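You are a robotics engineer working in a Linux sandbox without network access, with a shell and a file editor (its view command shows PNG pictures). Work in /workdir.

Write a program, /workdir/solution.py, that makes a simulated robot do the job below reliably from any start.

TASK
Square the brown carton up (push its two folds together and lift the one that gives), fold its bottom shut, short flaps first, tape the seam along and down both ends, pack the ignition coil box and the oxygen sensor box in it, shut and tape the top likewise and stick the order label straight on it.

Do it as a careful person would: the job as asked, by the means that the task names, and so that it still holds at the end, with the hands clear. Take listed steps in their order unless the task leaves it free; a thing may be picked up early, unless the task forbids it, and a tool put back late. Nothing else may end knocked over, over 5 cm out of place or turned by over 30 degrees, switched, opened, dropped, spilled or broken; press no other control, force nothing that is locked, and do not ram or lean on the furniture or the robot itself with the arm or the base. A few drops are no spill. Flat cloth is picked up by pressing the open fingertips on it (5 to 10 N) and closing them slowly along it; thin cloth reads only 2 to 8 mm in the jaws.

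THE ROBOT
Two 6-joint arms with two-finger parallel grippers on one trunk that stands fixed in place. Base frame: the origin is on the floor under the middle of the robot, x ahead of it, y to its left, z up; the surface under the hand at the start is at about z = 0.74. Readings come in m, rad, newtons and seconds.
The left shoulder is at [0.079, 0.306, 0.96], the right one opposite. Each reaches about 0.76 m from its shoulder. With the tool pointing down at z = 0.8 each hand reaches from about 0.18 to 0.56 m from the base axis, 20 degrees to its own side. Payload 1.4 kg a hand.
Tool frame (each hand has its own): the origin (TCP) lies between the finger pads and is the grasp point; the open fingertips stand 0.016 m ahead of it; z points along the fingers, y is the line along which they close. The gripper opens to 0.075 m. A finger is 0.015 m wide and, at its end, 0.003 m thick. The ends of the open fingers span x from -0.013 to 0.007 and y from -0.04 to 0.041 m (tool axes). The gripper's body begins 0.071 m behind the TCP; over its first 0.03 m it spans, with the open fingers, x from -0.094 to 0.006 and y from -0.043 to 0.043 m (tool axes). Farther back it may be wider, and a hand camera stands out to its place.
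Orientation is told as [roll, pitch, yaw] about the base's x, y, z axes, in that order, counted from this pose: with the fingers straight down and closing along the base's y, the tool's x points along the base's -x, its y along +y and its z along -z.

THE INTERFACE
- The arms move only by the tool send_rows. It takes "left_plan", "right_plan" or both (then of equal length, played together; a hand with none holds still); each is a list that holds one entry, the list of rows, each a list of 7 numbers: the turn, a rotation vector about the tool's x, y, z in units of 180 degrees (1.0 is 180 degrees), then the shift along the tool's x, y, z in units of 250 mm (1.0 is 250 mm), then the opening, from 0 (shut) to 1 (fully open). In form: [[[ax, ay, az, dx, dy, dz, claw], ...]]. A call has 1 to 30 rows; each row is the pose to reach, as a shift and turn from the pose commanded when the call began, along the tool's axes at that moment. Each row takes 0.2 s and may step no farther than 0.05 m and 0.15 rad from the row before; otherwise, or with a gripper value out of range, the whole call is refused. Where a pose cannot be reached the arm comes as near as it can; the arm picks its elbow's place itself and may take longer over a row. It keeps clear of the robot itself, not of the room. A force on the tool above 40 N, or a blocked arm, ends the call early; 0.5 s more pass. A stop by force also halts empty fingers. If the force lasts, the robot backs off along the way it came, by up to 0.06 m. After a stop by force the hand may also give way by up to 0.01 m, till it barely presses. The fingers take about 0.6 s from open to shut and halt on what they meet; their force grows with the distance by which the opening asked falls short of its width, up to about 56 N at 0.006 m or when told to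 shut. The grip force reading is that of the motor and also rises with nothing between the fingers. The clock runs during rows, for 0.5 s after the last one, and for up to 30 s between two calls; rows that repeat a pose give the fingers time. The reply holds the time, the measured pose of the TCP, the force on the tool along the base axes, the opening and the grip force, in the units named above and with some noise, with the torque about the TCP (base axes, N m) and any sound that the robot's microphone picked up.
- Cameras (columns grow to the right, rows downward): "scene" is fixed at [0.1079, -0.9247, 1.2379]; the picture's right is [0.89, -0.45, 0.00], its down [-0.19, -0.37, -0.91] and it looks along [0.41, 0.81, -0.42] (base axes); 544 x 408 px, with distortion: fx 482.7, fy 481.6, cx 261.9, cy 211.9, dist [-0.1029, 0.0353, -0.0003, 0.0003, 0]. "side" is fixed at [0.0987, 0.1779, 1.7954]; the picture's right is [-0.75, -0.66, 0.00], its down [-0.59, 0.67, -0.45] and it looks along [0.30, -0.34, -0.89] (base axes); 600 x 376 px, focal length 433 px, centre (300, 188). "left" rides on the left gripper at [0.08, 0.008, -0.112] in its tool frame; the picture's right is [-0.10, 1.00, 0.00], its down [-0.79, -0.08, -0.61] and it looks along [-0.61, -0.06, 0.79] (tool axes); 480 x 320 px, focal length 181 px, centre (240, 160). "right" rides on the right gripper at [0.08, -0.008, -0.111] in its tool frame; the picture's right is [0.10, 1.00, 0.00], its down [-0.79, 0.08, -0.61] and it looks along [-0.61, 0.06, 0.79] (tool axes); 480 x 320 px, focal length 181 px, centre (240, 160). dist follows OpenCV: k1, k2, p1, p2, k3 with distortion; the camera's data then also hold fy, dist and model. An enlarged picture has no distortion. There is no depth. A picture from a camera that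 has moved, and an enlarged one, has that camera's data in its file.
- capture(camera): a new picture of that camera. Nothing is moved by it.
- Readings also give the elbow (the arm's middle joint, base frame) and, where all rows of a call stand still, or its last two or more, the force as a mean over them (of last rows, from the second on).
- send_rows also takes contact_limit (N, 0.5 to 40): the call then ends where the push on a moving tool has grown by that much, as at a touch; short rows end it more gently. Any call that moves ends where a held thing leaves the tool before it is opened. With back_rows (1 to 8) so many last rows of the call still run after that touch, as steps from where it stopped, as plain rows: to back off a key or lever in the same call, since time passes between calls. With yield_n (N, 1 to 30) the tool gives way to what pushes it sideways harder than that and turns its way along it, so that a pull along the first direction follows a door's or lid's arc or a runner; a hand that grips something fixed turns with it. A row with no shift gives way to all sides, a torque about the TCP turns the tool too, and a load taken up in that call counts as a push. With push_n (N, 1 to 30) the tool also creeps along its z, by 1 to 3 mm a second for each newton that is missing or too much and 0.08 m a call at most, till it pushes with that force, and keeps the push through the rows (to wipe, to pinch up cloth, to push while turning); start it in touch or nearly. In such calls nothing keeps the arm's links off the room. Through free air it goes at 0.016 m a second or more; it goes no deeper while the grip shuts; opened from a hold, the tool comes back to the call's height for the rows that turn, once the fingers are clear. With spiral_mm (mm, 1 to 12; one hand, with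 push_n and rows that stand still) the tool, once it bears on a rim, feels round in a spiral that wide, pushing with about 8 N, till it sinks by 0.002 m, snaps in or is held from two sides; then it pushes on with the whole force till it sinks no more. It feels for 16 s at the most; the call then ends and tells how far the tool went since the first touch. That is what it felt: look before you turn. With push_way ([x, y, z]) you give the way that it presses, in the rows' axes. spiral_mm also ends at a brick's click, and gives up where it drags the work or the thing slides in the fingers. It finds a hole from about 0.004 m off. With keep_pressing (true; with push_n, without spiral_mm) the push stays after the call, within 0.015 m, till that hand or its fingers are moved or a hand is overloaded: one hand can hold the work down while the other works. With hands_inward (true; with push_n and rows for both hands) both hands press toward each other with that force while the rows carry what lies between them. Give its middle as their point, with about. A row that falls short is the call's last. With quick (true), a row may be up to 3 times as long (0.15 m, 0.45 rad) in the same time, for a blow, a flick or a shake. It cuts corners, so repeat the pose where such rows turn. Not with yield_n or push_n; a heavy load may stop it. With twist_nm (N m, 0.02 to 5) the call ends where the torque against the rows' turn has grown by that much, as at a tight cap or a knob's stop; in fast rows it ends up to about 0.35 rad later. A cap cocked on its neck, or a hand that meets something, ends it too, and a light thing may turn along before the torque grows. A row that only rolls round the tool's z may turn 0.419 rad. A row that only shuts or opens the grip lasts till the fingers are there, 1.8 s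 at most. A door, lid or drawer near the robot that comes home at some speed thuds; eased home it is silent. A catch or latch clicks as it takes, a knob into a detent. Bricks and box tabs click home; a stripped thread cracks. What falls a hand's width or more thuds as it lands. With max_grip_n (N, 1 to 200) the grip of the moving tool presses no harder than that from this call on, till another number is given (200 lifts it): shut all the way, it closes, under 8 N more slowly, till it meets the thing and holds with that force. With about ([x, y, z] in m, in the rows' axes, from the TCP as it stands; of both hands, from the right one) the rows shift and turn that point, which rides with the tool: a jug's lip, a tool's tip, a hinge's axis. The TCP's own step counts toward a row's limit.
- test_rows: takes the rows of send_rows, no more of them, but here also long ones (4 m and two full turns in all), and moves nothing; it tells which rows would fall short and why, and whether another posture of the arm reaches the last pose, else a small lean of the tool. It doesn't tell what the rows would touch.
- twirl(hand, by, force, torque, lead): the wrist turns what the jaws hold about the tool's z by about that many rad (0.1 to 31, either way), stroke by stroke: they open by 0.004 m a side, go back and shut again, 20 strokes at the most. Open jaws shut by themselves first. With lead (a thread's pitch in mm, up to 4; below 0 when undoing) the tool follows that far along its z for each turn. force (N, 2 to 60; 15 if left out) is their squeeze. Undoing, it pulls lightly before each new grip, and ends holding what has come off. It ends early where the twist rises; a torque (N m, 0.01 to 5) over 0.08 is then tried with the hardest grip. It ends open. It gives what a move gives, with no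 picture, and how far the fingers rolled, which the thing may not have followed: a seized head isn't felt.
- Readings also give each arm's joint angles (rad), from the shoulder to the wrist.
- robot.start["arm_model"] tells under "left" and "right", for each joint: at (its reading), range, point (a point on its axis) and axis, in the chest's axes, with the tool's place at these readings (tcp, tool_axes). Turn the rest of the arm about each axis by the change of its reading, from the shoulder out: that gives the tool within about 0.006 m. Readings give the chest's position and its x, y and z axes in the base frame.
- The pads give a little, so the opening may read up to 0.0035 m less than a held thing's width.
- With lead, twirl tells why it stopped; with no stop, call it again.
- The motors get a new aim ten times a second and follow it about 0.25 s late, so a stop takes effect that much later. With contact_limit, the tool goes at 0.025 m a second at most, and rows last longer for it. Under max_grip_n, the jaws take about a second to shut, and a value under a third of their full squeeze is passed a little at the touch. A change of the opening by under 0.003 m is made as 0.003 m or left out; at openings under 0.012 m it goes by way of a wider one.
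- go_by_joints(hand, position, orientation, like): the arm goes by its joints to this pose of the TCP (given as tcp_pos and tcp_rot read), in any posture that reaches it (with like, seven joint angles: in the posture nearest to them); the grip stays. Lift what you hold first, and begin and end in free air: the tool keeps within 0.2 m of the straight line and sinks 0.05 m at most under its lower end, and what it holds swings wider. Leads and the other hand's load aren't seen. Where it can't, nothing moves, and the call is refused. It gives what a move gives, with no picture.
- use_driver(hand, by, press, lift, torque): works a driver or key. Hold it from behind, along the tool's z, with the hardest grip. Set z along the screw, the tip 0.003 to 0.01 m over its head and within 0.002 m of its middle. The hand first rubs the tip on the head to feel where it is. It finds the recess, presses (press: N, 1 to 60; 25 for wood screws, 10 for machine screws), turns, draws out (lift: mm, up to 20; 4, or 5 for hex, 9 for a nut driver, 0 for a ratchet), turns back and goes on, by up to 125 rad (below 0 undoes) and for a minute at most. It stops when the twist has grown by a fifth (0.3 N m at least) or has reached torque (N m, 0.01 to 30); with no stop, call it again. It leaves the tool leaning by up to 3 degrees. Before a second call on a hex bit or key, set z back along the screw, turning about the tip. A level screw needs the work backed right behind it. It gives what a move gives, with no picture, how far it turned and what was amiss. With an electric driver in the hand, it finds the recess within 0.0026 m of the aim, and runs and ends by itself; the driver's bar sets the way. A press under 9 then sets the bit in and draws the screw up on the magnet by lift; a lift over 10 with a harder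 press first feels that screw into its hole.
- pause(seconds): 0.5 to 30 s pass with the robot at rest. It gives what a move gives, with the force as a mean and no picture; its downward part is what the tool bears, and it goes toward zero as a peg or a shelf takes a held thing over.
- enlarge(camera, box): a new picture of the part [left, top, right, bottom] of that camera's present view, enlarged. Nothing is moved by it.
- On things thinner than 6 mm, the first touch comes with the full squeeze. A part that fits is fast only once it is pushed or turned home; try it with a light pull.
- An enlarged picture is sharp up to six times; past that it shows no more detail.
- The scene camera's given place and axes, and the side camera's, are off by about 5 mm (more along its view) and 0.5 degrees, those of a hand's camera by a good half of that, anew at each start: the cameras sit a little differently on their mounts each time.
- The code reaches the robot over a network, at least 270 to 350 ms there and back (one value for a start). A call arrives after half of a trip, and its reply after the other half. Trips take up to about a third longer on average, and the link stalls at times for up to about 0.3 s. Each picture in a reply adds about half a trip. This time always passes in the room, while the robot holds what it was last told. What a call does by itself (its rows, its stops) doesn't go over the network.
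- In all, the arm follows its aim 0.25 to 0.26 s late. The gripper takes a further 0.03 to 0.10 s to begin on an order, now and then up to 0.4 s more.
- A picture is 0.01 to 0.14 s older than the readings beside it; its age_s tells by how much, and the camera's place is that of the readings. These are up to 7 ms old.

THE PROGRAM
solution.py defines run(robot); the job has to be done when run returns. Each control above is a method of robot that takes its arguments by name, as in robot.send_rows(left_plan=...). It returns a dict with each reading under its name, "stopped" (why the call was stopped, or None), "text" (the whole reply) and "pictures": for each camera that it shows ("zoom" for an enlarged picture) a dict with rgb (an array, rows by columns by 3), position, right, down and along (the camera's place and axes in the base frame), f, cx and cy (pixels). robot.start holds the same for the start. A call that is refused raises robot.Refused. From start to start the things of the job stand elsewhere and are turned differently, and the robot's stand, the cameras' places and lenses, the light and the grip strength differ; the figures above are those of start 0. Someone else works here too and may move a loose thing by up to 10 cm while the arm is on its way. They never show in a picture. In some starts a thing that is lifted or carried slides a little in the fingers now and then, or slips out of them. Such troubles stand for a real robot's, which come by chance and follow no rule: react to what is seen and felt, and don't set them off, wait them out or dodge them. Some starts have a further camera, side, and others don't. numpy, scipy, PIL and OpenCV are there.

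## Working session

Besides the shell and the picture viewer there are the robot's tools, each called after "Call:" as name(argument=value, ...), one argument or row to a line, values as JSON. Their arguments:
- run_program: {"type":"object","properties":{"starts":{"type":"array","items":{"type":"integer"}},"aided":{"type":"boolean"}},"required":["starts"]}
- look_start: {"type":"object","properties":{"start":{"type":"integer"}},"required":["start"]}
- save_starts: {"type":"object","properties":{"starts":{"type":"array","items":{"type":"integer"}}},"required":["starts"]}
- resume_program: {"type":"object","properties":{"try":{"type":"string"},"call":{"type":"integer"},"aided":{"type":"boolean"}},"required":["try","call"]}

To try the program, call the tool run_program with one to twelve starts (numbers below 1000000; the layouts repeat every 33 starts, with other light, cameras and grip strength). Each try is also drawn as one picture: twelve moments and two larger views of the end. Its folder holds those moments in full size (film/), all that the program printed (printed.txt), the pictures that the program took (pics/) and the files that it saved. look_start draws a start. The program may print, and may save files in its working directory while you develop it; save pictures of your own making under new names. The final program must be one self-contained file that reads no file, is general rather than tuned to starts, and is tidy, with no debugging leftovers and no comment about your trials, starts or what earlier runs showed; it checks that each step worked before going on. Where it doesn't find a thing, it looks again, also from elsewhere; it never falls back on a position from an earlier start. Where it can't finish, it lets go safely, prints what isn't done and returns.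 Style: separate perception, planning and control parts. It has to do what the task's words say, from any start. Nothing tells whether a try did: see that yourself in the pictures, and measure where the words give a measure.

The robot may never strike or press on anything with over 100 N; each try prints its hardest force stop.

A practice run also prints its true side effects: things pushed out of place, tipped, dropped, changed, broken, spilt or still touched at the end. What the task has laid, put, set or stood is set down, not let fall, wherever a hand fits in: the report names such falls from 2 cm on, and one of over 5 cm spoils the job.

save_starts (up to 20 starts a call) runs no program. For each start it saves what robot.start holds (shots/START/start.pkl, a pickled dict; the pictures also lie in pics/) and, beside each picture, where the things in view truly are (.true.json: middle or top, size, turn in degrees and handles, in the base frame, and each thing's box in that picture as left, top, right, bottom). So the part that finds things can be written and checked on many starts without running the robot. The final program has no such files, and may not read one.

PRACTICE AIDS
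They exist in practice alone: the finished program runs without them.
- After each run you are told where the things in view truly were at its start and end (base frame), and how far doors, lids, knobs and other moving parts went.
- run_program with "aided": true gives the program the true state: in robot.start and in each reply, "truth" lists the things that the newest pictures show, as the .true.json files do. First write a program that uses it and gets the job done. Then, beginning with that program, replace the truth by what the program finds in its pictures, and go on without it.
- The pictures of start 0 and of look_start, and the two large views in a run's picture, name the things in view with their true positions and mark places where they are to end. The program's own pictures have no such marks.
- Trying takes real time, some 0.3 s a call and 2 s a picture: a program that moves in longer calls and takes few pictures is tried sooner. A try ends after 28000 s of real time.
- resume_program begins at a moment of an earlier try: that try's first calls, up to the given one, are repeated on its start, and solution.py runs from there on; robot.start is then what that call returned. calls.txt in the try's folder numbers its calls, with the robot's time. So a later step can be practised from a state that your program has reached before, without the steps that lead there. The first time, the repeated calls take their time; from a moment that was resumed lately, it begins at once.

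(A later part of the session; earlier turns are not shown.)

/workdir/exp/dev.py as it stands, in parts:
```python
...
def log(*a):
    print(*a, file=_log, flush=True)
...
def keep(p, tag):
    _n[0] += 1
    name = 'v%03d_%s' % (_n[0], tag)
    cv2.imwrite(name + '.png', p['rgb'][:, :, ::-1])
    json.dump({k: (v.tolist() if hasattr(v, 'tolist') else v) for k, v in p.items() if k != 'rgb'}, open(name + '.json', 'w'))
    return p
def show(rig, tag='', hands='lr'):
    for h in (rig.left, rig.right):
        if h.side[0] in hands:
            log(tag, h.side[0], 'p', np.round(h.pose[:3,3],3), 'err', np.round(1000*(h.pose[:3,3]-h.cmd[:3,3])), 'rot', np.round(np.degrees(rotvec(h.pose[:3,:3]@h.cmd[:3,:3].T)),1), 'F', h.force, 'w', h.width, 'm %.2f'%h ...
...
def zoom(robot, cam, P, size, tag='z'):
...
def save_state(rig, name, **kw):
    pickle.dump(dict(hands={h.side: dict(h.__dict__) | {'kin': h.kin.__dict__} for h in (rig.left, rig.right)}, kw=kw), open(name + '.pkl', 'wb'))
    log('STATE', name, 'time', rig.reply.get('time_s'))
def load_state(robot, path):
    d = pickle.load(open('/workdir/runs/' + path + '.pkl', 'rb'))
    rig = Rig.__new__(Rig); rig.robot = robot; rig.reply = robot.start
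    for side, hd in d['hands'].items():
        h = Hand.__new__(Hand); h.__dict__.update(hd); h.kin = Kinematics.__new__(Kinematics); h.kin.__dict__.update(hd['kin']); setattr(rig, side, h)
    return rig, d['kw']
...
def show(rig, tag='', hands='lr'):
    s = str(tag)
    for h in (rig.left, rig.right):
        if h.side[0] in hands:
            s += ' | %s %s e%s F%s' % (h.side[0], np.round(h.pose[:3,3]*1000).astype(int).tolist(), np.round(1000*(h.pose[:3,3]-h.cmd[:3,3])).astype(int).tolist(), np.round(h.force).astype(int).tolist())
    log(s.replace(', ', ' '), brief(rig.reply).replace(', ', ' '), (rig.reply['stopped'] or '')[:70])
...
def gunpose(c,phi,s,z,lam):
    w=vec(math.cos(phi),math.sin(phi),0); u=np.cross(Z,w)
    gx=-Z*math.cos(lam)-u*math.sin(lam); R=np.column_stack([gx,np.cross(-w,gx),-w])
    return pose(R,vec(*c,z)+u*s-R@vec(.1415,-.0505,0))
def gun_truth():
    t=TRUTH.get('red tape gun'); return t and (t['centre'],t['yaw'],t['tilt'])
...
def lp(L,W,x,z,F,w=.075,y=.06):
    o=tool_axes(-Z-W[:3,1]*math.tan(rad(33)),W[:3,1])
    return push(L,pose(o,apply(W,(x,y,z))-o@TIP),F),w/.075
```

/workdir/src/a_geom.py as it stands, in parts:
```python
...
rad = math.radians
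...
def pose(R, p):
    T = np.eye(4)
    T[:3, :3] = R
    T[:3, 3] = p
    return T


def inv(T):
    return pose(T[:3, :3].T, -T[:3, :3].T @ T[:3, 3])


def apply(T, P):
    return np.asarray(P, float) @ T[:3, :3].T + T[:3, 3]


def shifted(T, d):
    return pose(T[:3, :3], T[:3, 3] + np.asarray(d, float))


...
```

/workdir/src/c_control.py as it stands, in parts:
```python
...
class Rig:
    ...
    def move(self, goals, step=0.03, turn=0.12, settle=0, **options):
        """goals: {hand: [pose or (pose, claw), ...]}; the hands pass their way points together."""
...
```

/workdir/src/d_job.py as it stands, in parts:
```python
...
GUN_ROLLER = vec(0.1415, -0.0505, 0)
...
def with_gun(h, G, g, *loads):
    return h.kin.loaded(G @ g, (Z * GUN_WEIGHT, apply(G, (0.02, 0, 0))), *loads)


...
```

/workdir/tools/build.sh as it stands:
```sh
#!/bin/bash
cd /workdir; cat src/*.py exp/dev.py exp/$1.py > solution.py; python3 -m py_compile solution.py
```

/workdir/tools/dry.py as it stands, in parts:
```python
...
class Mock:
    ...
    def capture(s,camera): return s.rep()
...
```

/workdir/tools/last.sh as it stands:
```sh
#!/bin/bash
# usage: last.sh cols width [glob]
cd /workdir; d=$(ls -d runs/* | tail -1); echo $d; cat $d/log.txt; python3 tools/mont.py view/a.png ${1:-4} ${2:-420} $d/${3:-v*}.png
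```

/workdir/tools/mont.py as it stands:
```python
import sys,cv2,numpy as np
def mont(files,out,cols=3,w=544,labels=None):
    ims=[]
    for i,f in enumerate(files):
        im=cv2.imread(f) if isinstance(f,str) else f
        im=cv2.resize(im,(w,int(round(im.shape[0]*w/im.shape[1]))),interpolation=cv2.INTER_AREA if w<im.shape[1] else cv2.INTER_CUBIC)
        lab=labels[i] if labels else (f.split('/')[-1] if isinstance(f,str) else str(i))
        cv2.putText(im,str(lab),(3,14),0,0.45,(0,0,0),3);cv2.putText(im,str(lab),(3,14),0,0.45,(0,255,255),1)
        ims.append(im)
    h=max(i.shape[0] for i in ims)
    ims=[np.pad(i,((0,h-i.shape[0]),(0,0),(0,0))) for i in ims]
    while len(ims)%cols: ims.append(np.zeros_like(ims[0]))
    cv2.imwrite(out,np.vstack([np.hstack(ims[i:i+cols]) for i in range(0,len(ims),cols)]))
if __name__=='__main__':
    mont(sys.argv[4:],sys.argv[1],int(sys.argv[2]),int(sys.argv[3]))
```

View /workdir/view/a.png

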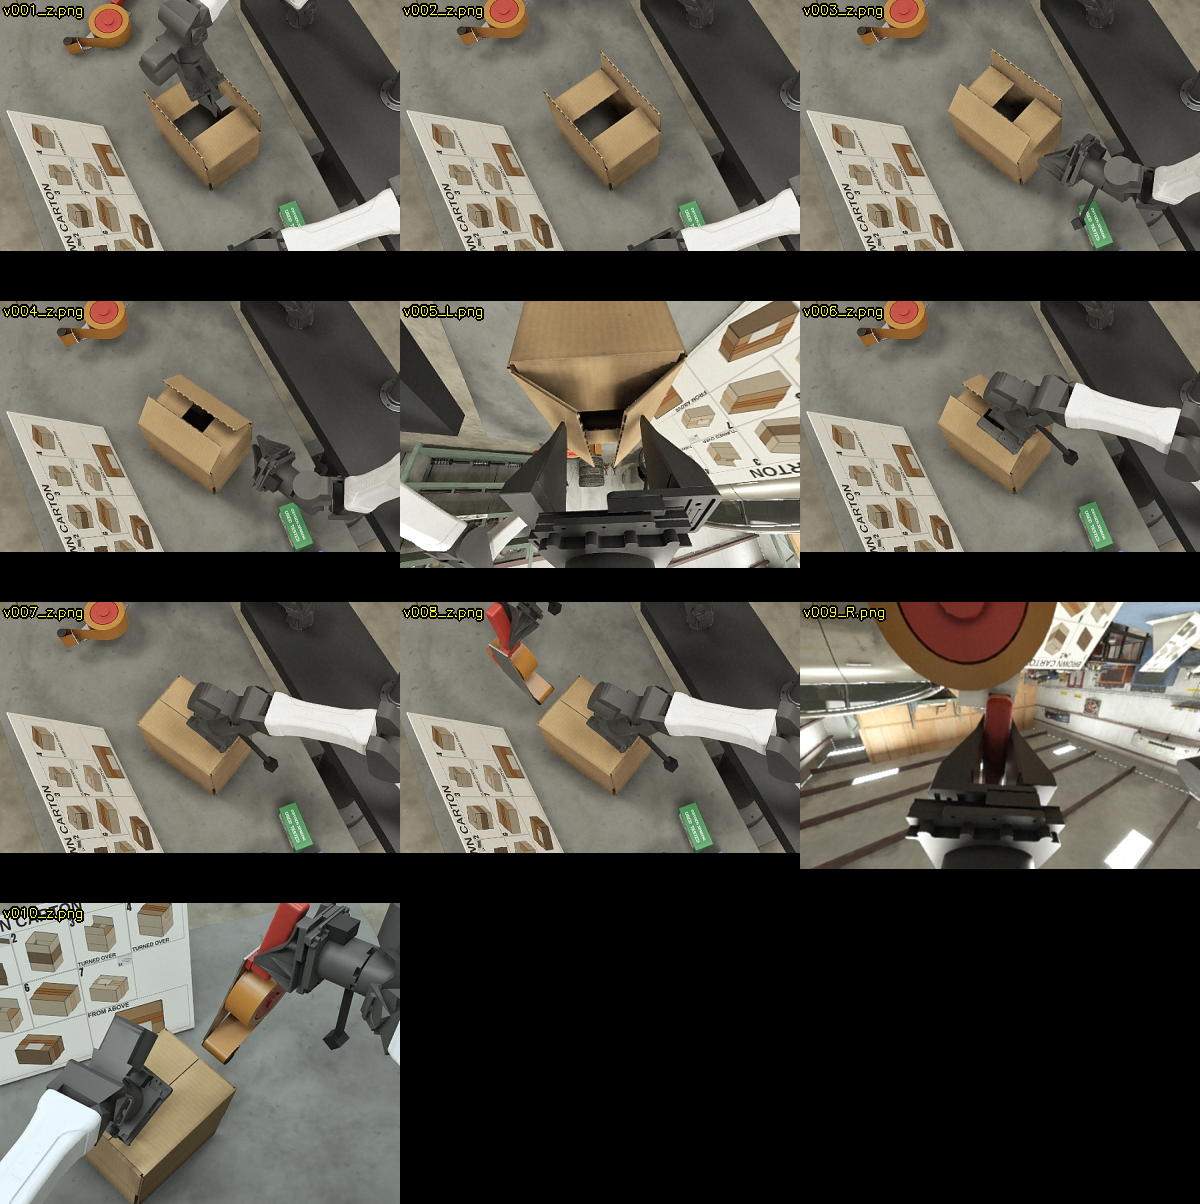

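```bash
cd /workdir
cat > exp/e16.py <<'E'
def run(robot):
    rig,kw=load_state(robot,'041_start13/shut'); L,R=rig.left,rig.right; g,W=kw['g'],kw['W']
    look=lambda y=0: zoom(robot,'scene',apply(W,(0,y,0)),0.36)
    side=lambda: zoom(robot,'side',apply(W,(0,0,0)),0.45)
    phi=math.atan2(W[1,0],W[0,0]); ey=W[:3,1]
    def T(s,z,lam,fu=0,fz=0):
        G=gunpose(W[:2,3],phi,s,z,rad(lam)); F=ey*fu+Z*fz
        return shifted(with_gun(R,G,g,(F,apply(G,GUN_ROLLER))),F*.0004)
    def go(*ws,**k):
        rig.move({R:[T(*w) for w in ws]},step=.008,turn=.06,**k); G=R.pose@inv(g)
        show(rig,ws[-1],'r'); log('      roller',np.round(1000*apply(inv(W),apply(G,GUN_ROLLER))),gun_truth())
    rig.move({L:[lp(L,W,-.005,.008,-16*Z,.03)]},step=.008); show(rig,'hold','l')
    side(); keep(robot.capture(camera='left')['pictures']['left'],'L')
    go((-.14,.868,-3)); go((-.121,.868,-3,4)); look(-.08)
    go((-.121,.89,-3,4,2)); look(-.08)
    go((-.121,.919,-3,4,2)); go((-.117,.928,0,4,-2),(-.109,.931,3,3,-6)); look(-.08)
    go((-.07,.931,5,3,-8)); go((-.025,.931,5,3,-8)); look(-.05); side()
    keep(robot.capture(camera='left')['pictures']['left'],'L')
    save_state(rig,'half',g=g,W=W)
    rig.move({L:[lp(L,W,-.005,.008,0*Z,.03),lp(L,W,-.005,.06,0*Z,.03,.09)]},step=.015); show(rig,'off','l'); side()
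E
tools/build.sh e16 && python3 tools/dry.py 13 041_start13/shut | tail -5
```

```text
call ['96']
dry ok 18 calls 20 s
```

Call:
resume_program(
  try="041_start13",
  call=96,
  aided=true,
)

```text
start 13: the program ran to its end; ended at 348 s after 20 calls; force stops 0; side effects: wj gun is still touched; picture: runs/042_start13/film.png
truly, at the start (base frame, m): brown carton middle [0.407, -0.147, 0.742], turned -106.0 degrees; ignition coil box middle [0.535, 0.071, 0.762], turned -91.0 degrees; brown carton inside top [0.364, -0.134, 0.818], turned -106.0 degrees; oxygen sensor box middle [0.316, 0.153, 0.76], turned 83.0 degrees; order label middle [0.425, 0.237, 0.815], turned -83.0 degrees; brown carton front bottom flap middle [0.322, -0.122, 0.742], turned to 0.0 degrees (shut 90.0, open 0.0); brown carton left bottom flap middle [0.334, -0.094, 0.748], turned to 0.0 degrees (shut 90.0, open 0.0); brown carton left wall middle [0.416, -0.118, 0.748], turned to 2.0 degrees (shut 90.0, open 0.0); brown carton back wall middle [0.365, -0.291, 0.751], turned to 178.0 degrees (shut 90.0, open 0.0); brown carton back bottom flap middle [0.28, -0.266, 0.751], turned to 0.0 degrees (shut 90.0, open 0.0); brown carton front top flap middle [0.492, -0.172, 0.742], turned to 0.0 degrees (shut 90.0, open 0.0); brown carton left top flap middle [0.497, -0.142, 0.748], turned to 0.0 degrees (shut 90.0, open 0.0); brown carton back top flap middle [0.45, -0.316, 0.751], turned to 0.0 degrees (shut 90.0, open 0.0); label feeder middle [0.458, 0.241, 0.777], turned -83.0 degrees; red tape gun middle [0.473, -0.476, 0.769], turned -15.0 degrees; leaflet middle [0.723, -0.099, 0.873], turned -89.0 degrees
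truly, at the end (base frame, m): brown carton middle [0.362, -0.173, 0.866], turned -64.0 degrees; ignition coil box middle [0.319, 0.307, 0.762], turned -92.0 degrees; brown carton inside top [0.431, -0.139, 0.911], turned -64.0 degrees; oxygen sensor box middle [0.316, 0.153, 0.76], turned 83.0 degrees; order label middle [0.425, 0.237, 0.815], turned -83.0 degrees; brown carton left bottom flap middle [0.4, -0.078, 0.913], turned to 90.0 degrees (shut 90.0, open 0.0); red tape gun middle [0.451, -0.181, 1.071], turned 133.0 degrees; brown carton left wall middle [0.384, -0.043, 0.866], turned to 89.7 degrees (shut 90.0, open 0.0); brown carton front bottom flap middle [0.396, -0.156, 0.917], turned to 90.3 degrees (shut 90.0, open 0.0); brown carton back bottom flap middle [0.466, -0.122, 0.917], turned to 90.3 degrees (shut 90.0, open 0.0); brown carton back wall middle [0.5, -0.105, 0.866], turned to 90.3 degrees (shut 90.0, open 0.0); brown carton right bottom flap middle [0.461, -0.201, 0.913], turned to 90.1 degrees (shut 90.0, open 0.0); brown carton left top flap middle [0.384, -0.044, 0.782], turned to 1.0 degrees (shut 90.0, open 0.0); brown carton front top flap middle [0.362, -0.173, 0.778], turned to -0.0 degrees (shut 90.0, open 0.0); brown carton back top flap middle [0.499, -0.106, 0.778], turned to 1.9 degrees (shut 90.0, open 0.0); brown carton right wall middle [0.478, -0.235, 0.866], turned to 89.7 degrees (shut 90.0, open 0.0)
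truly, parts that move: brown carton front bottom flap turns from 90 (shut) to 0 (open) degrees: 0 at the start, 0 to 90.3 on the way, 90.3 at the end; brown carton left bottom flap turns from 90 (shut) to 0 (open) degrees: 0 at the start, 0 to 90 on the way, 90 at the end; brown carton left wall turns from 90 (shut) to 0 (open) degrees: 2 at the start, 2 to 91.8 on the way, 89.7 at the end; brown carton back wall turns from 90 (shut) to 0 (open) degrees: 178 at the start, 88.2 to 178 on the way, 90.3 at the end; brown carton back bottom flap turns from 90 (shut) to 0 (open) degrees: 0 at the start, -2.4 to 90.3 on the way, 90.3 at the end; brown carton front top flap turns from 90 (shut) to 0 (open) degrees: 0 at the start, -0.3 to 1.2 on the way, -0 at the end; brown carton left top flap turns from 90 (shut) to 0 (open) degrees: 0 at the start, 0 to 1 on the way, 1 at the end; brown carton back top flap turns from 90 (shut) to 0 (open) degrees: 0 at the start, 0 to 3.3 on the way, 1.9 at the end
```

```bash
cd /workdir && tools/last.sh 3 420 | cut -c1-190 | sed 's/ [a-z]tf=-\?[12]\b//g; s/ t90//; s/ 0.866//; s/  */ /g' | grep -v route
```

```text
runs/042_start13
hold | l [393 -82 940] e[36 -47 82] F[-1 0 19] C=[0.362 -0.173] y-64 bbf=90 fbf=90 lbf=90 lw=90 rbf=90 
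(-0.14 0.868 -3) | r [513 -307 1068] e[-6 -1 -34] F[3 -2 -3] C=[0.362 -0.173] y-64 bbf=90 fbf=90 lbf=90 lw=90 rbf=90 
 roller [ 3. -145. -45.] ([0.52, -0.32, 1.007], 112.0, 90)
 TEXT ['heard: rip']
(-0.121 0.868 -3 4) | r [503 -289 1069] e[10 -27 -16] F[3 -4 -4] C=[0.362 -0.173] y-64 bbf=90 fbf=90 lbf=90 lw=90 rbf=90 
 roller [ 4. -122. -43.] ([0.512, -0.304, 1.009], 108.0, 91)
 TEXT ['heard: rip']
(-0.121 0.89 -3 4 2) | r [502 -287 1098] e[9 -27 -25] F[3 -4 -4] C=[0.362 -0.173] y-64 bbf=90 fbf=90 lbf=90 lw=90 rbf=90 
 roller [ 7. -122. -16.] ([0.512, -0.302, 1.037], 93.0, 92)
 TEXT ['heard: rip']
(-0.121 0.919 -3 4 2) | r [492 -265 1121] e[0 -5 -31] F[2 0 -4] C=[0.362 -0.173] y-64 bbf=90 fbf=90 lbf=90 lw=90 rbf=90 
 roller [ -1. -77. 14.] ([0.498, -0.273, 1.06], 116.0, 91)
 TEXT ['heard: snap, rip']
(-0.109 0.931 3 3 -6) | r [475 -240 1124] e[0 2 14] F[1 0 5] C=[0.362 -0.173] y-64 bbf=90 fbf=90 lbf=90 lw=90 rbf=90 
 roller [-10. -61. 12.] ([0.481, -0.252, 1.065], 130.0, 89)
 TEXT ['heard: rip']
(-0.07 0.931 5 3 -8) | r [459 -202 1128] e[9 0 35] F[3 -1 5] C=[0.362 -0.173] y-64 bbf=90 fbf=90 lbf=90 lw=90 rbf=90 
 roller [ -4. -35. 13.] ([0.468, -0.219, 1.07], 133.0, 90)
 TEXT ['heard: rip']
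(-0.025 0.931 5 3 -8) | r [440 -164 1130] e[9 0 35] F[1 -2 4] C=[0.362 -0.173] y-64 bbf=90 fbf=90 lbf=90 lw=90 rbf=90 
 roller [-2. 5. 14.] ([0.451, -0.181, 1.071], 135.0, 90)
STATE half time 342.4
off | l [382 -56 982] e[-1 0 -10] F[2 -1 0] C=[0.362 -0.173] y-64 bbf=90 fbf=90 lbf=90 lw=90 rbf=90 
```

View /workdir/view/a.png

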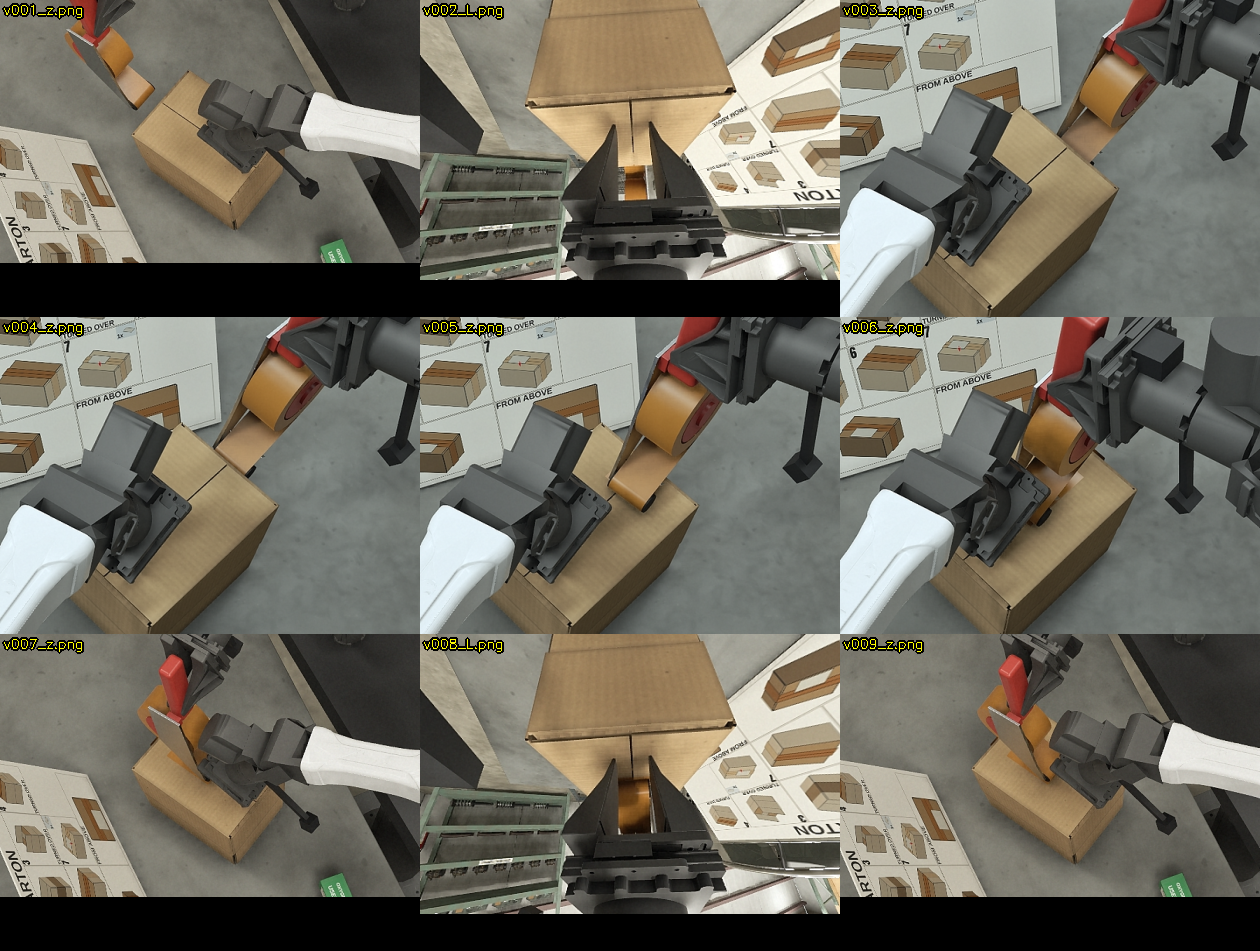

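```bash
cd /workdir && ls && wc -l src/*.py exp/*.py tools/*
```

```text
__pycache__
exp
pics
runs
shots
solution.py
src
start0
tools
view
  159 src/a_geom.py
   71 src/b_plan.py
  107 src/c_control.py
  146 src/d_job.py
  158 exp/dev.py
   23 exp/e1.py
   28 exp/e10.py
   21 exp/e11.py
   34 exp/e12.py
   33 exp/e13.py
   44 exp/e14.py
   27 exp/e15.py
   20 exp/e16.py
   29 exp/e2.py
   21 exp/e3.py
   28 exp/e4.py
   20 exp/e5.py
   31 exp/e6.py
   13 exp/e7.py
    7 exp/e8.py
   23 exp/e9.py
    2 tools/build.sh
   48 tools/dry.py
   30 tools/gunsearch.py
    5 tools/kin.py
    3 tools/last.sh
   13 tools/lay.py
   15 tools/mont.py
   30 tools/pinchsearch.py
   33 tools/util.py
 1222 total
```

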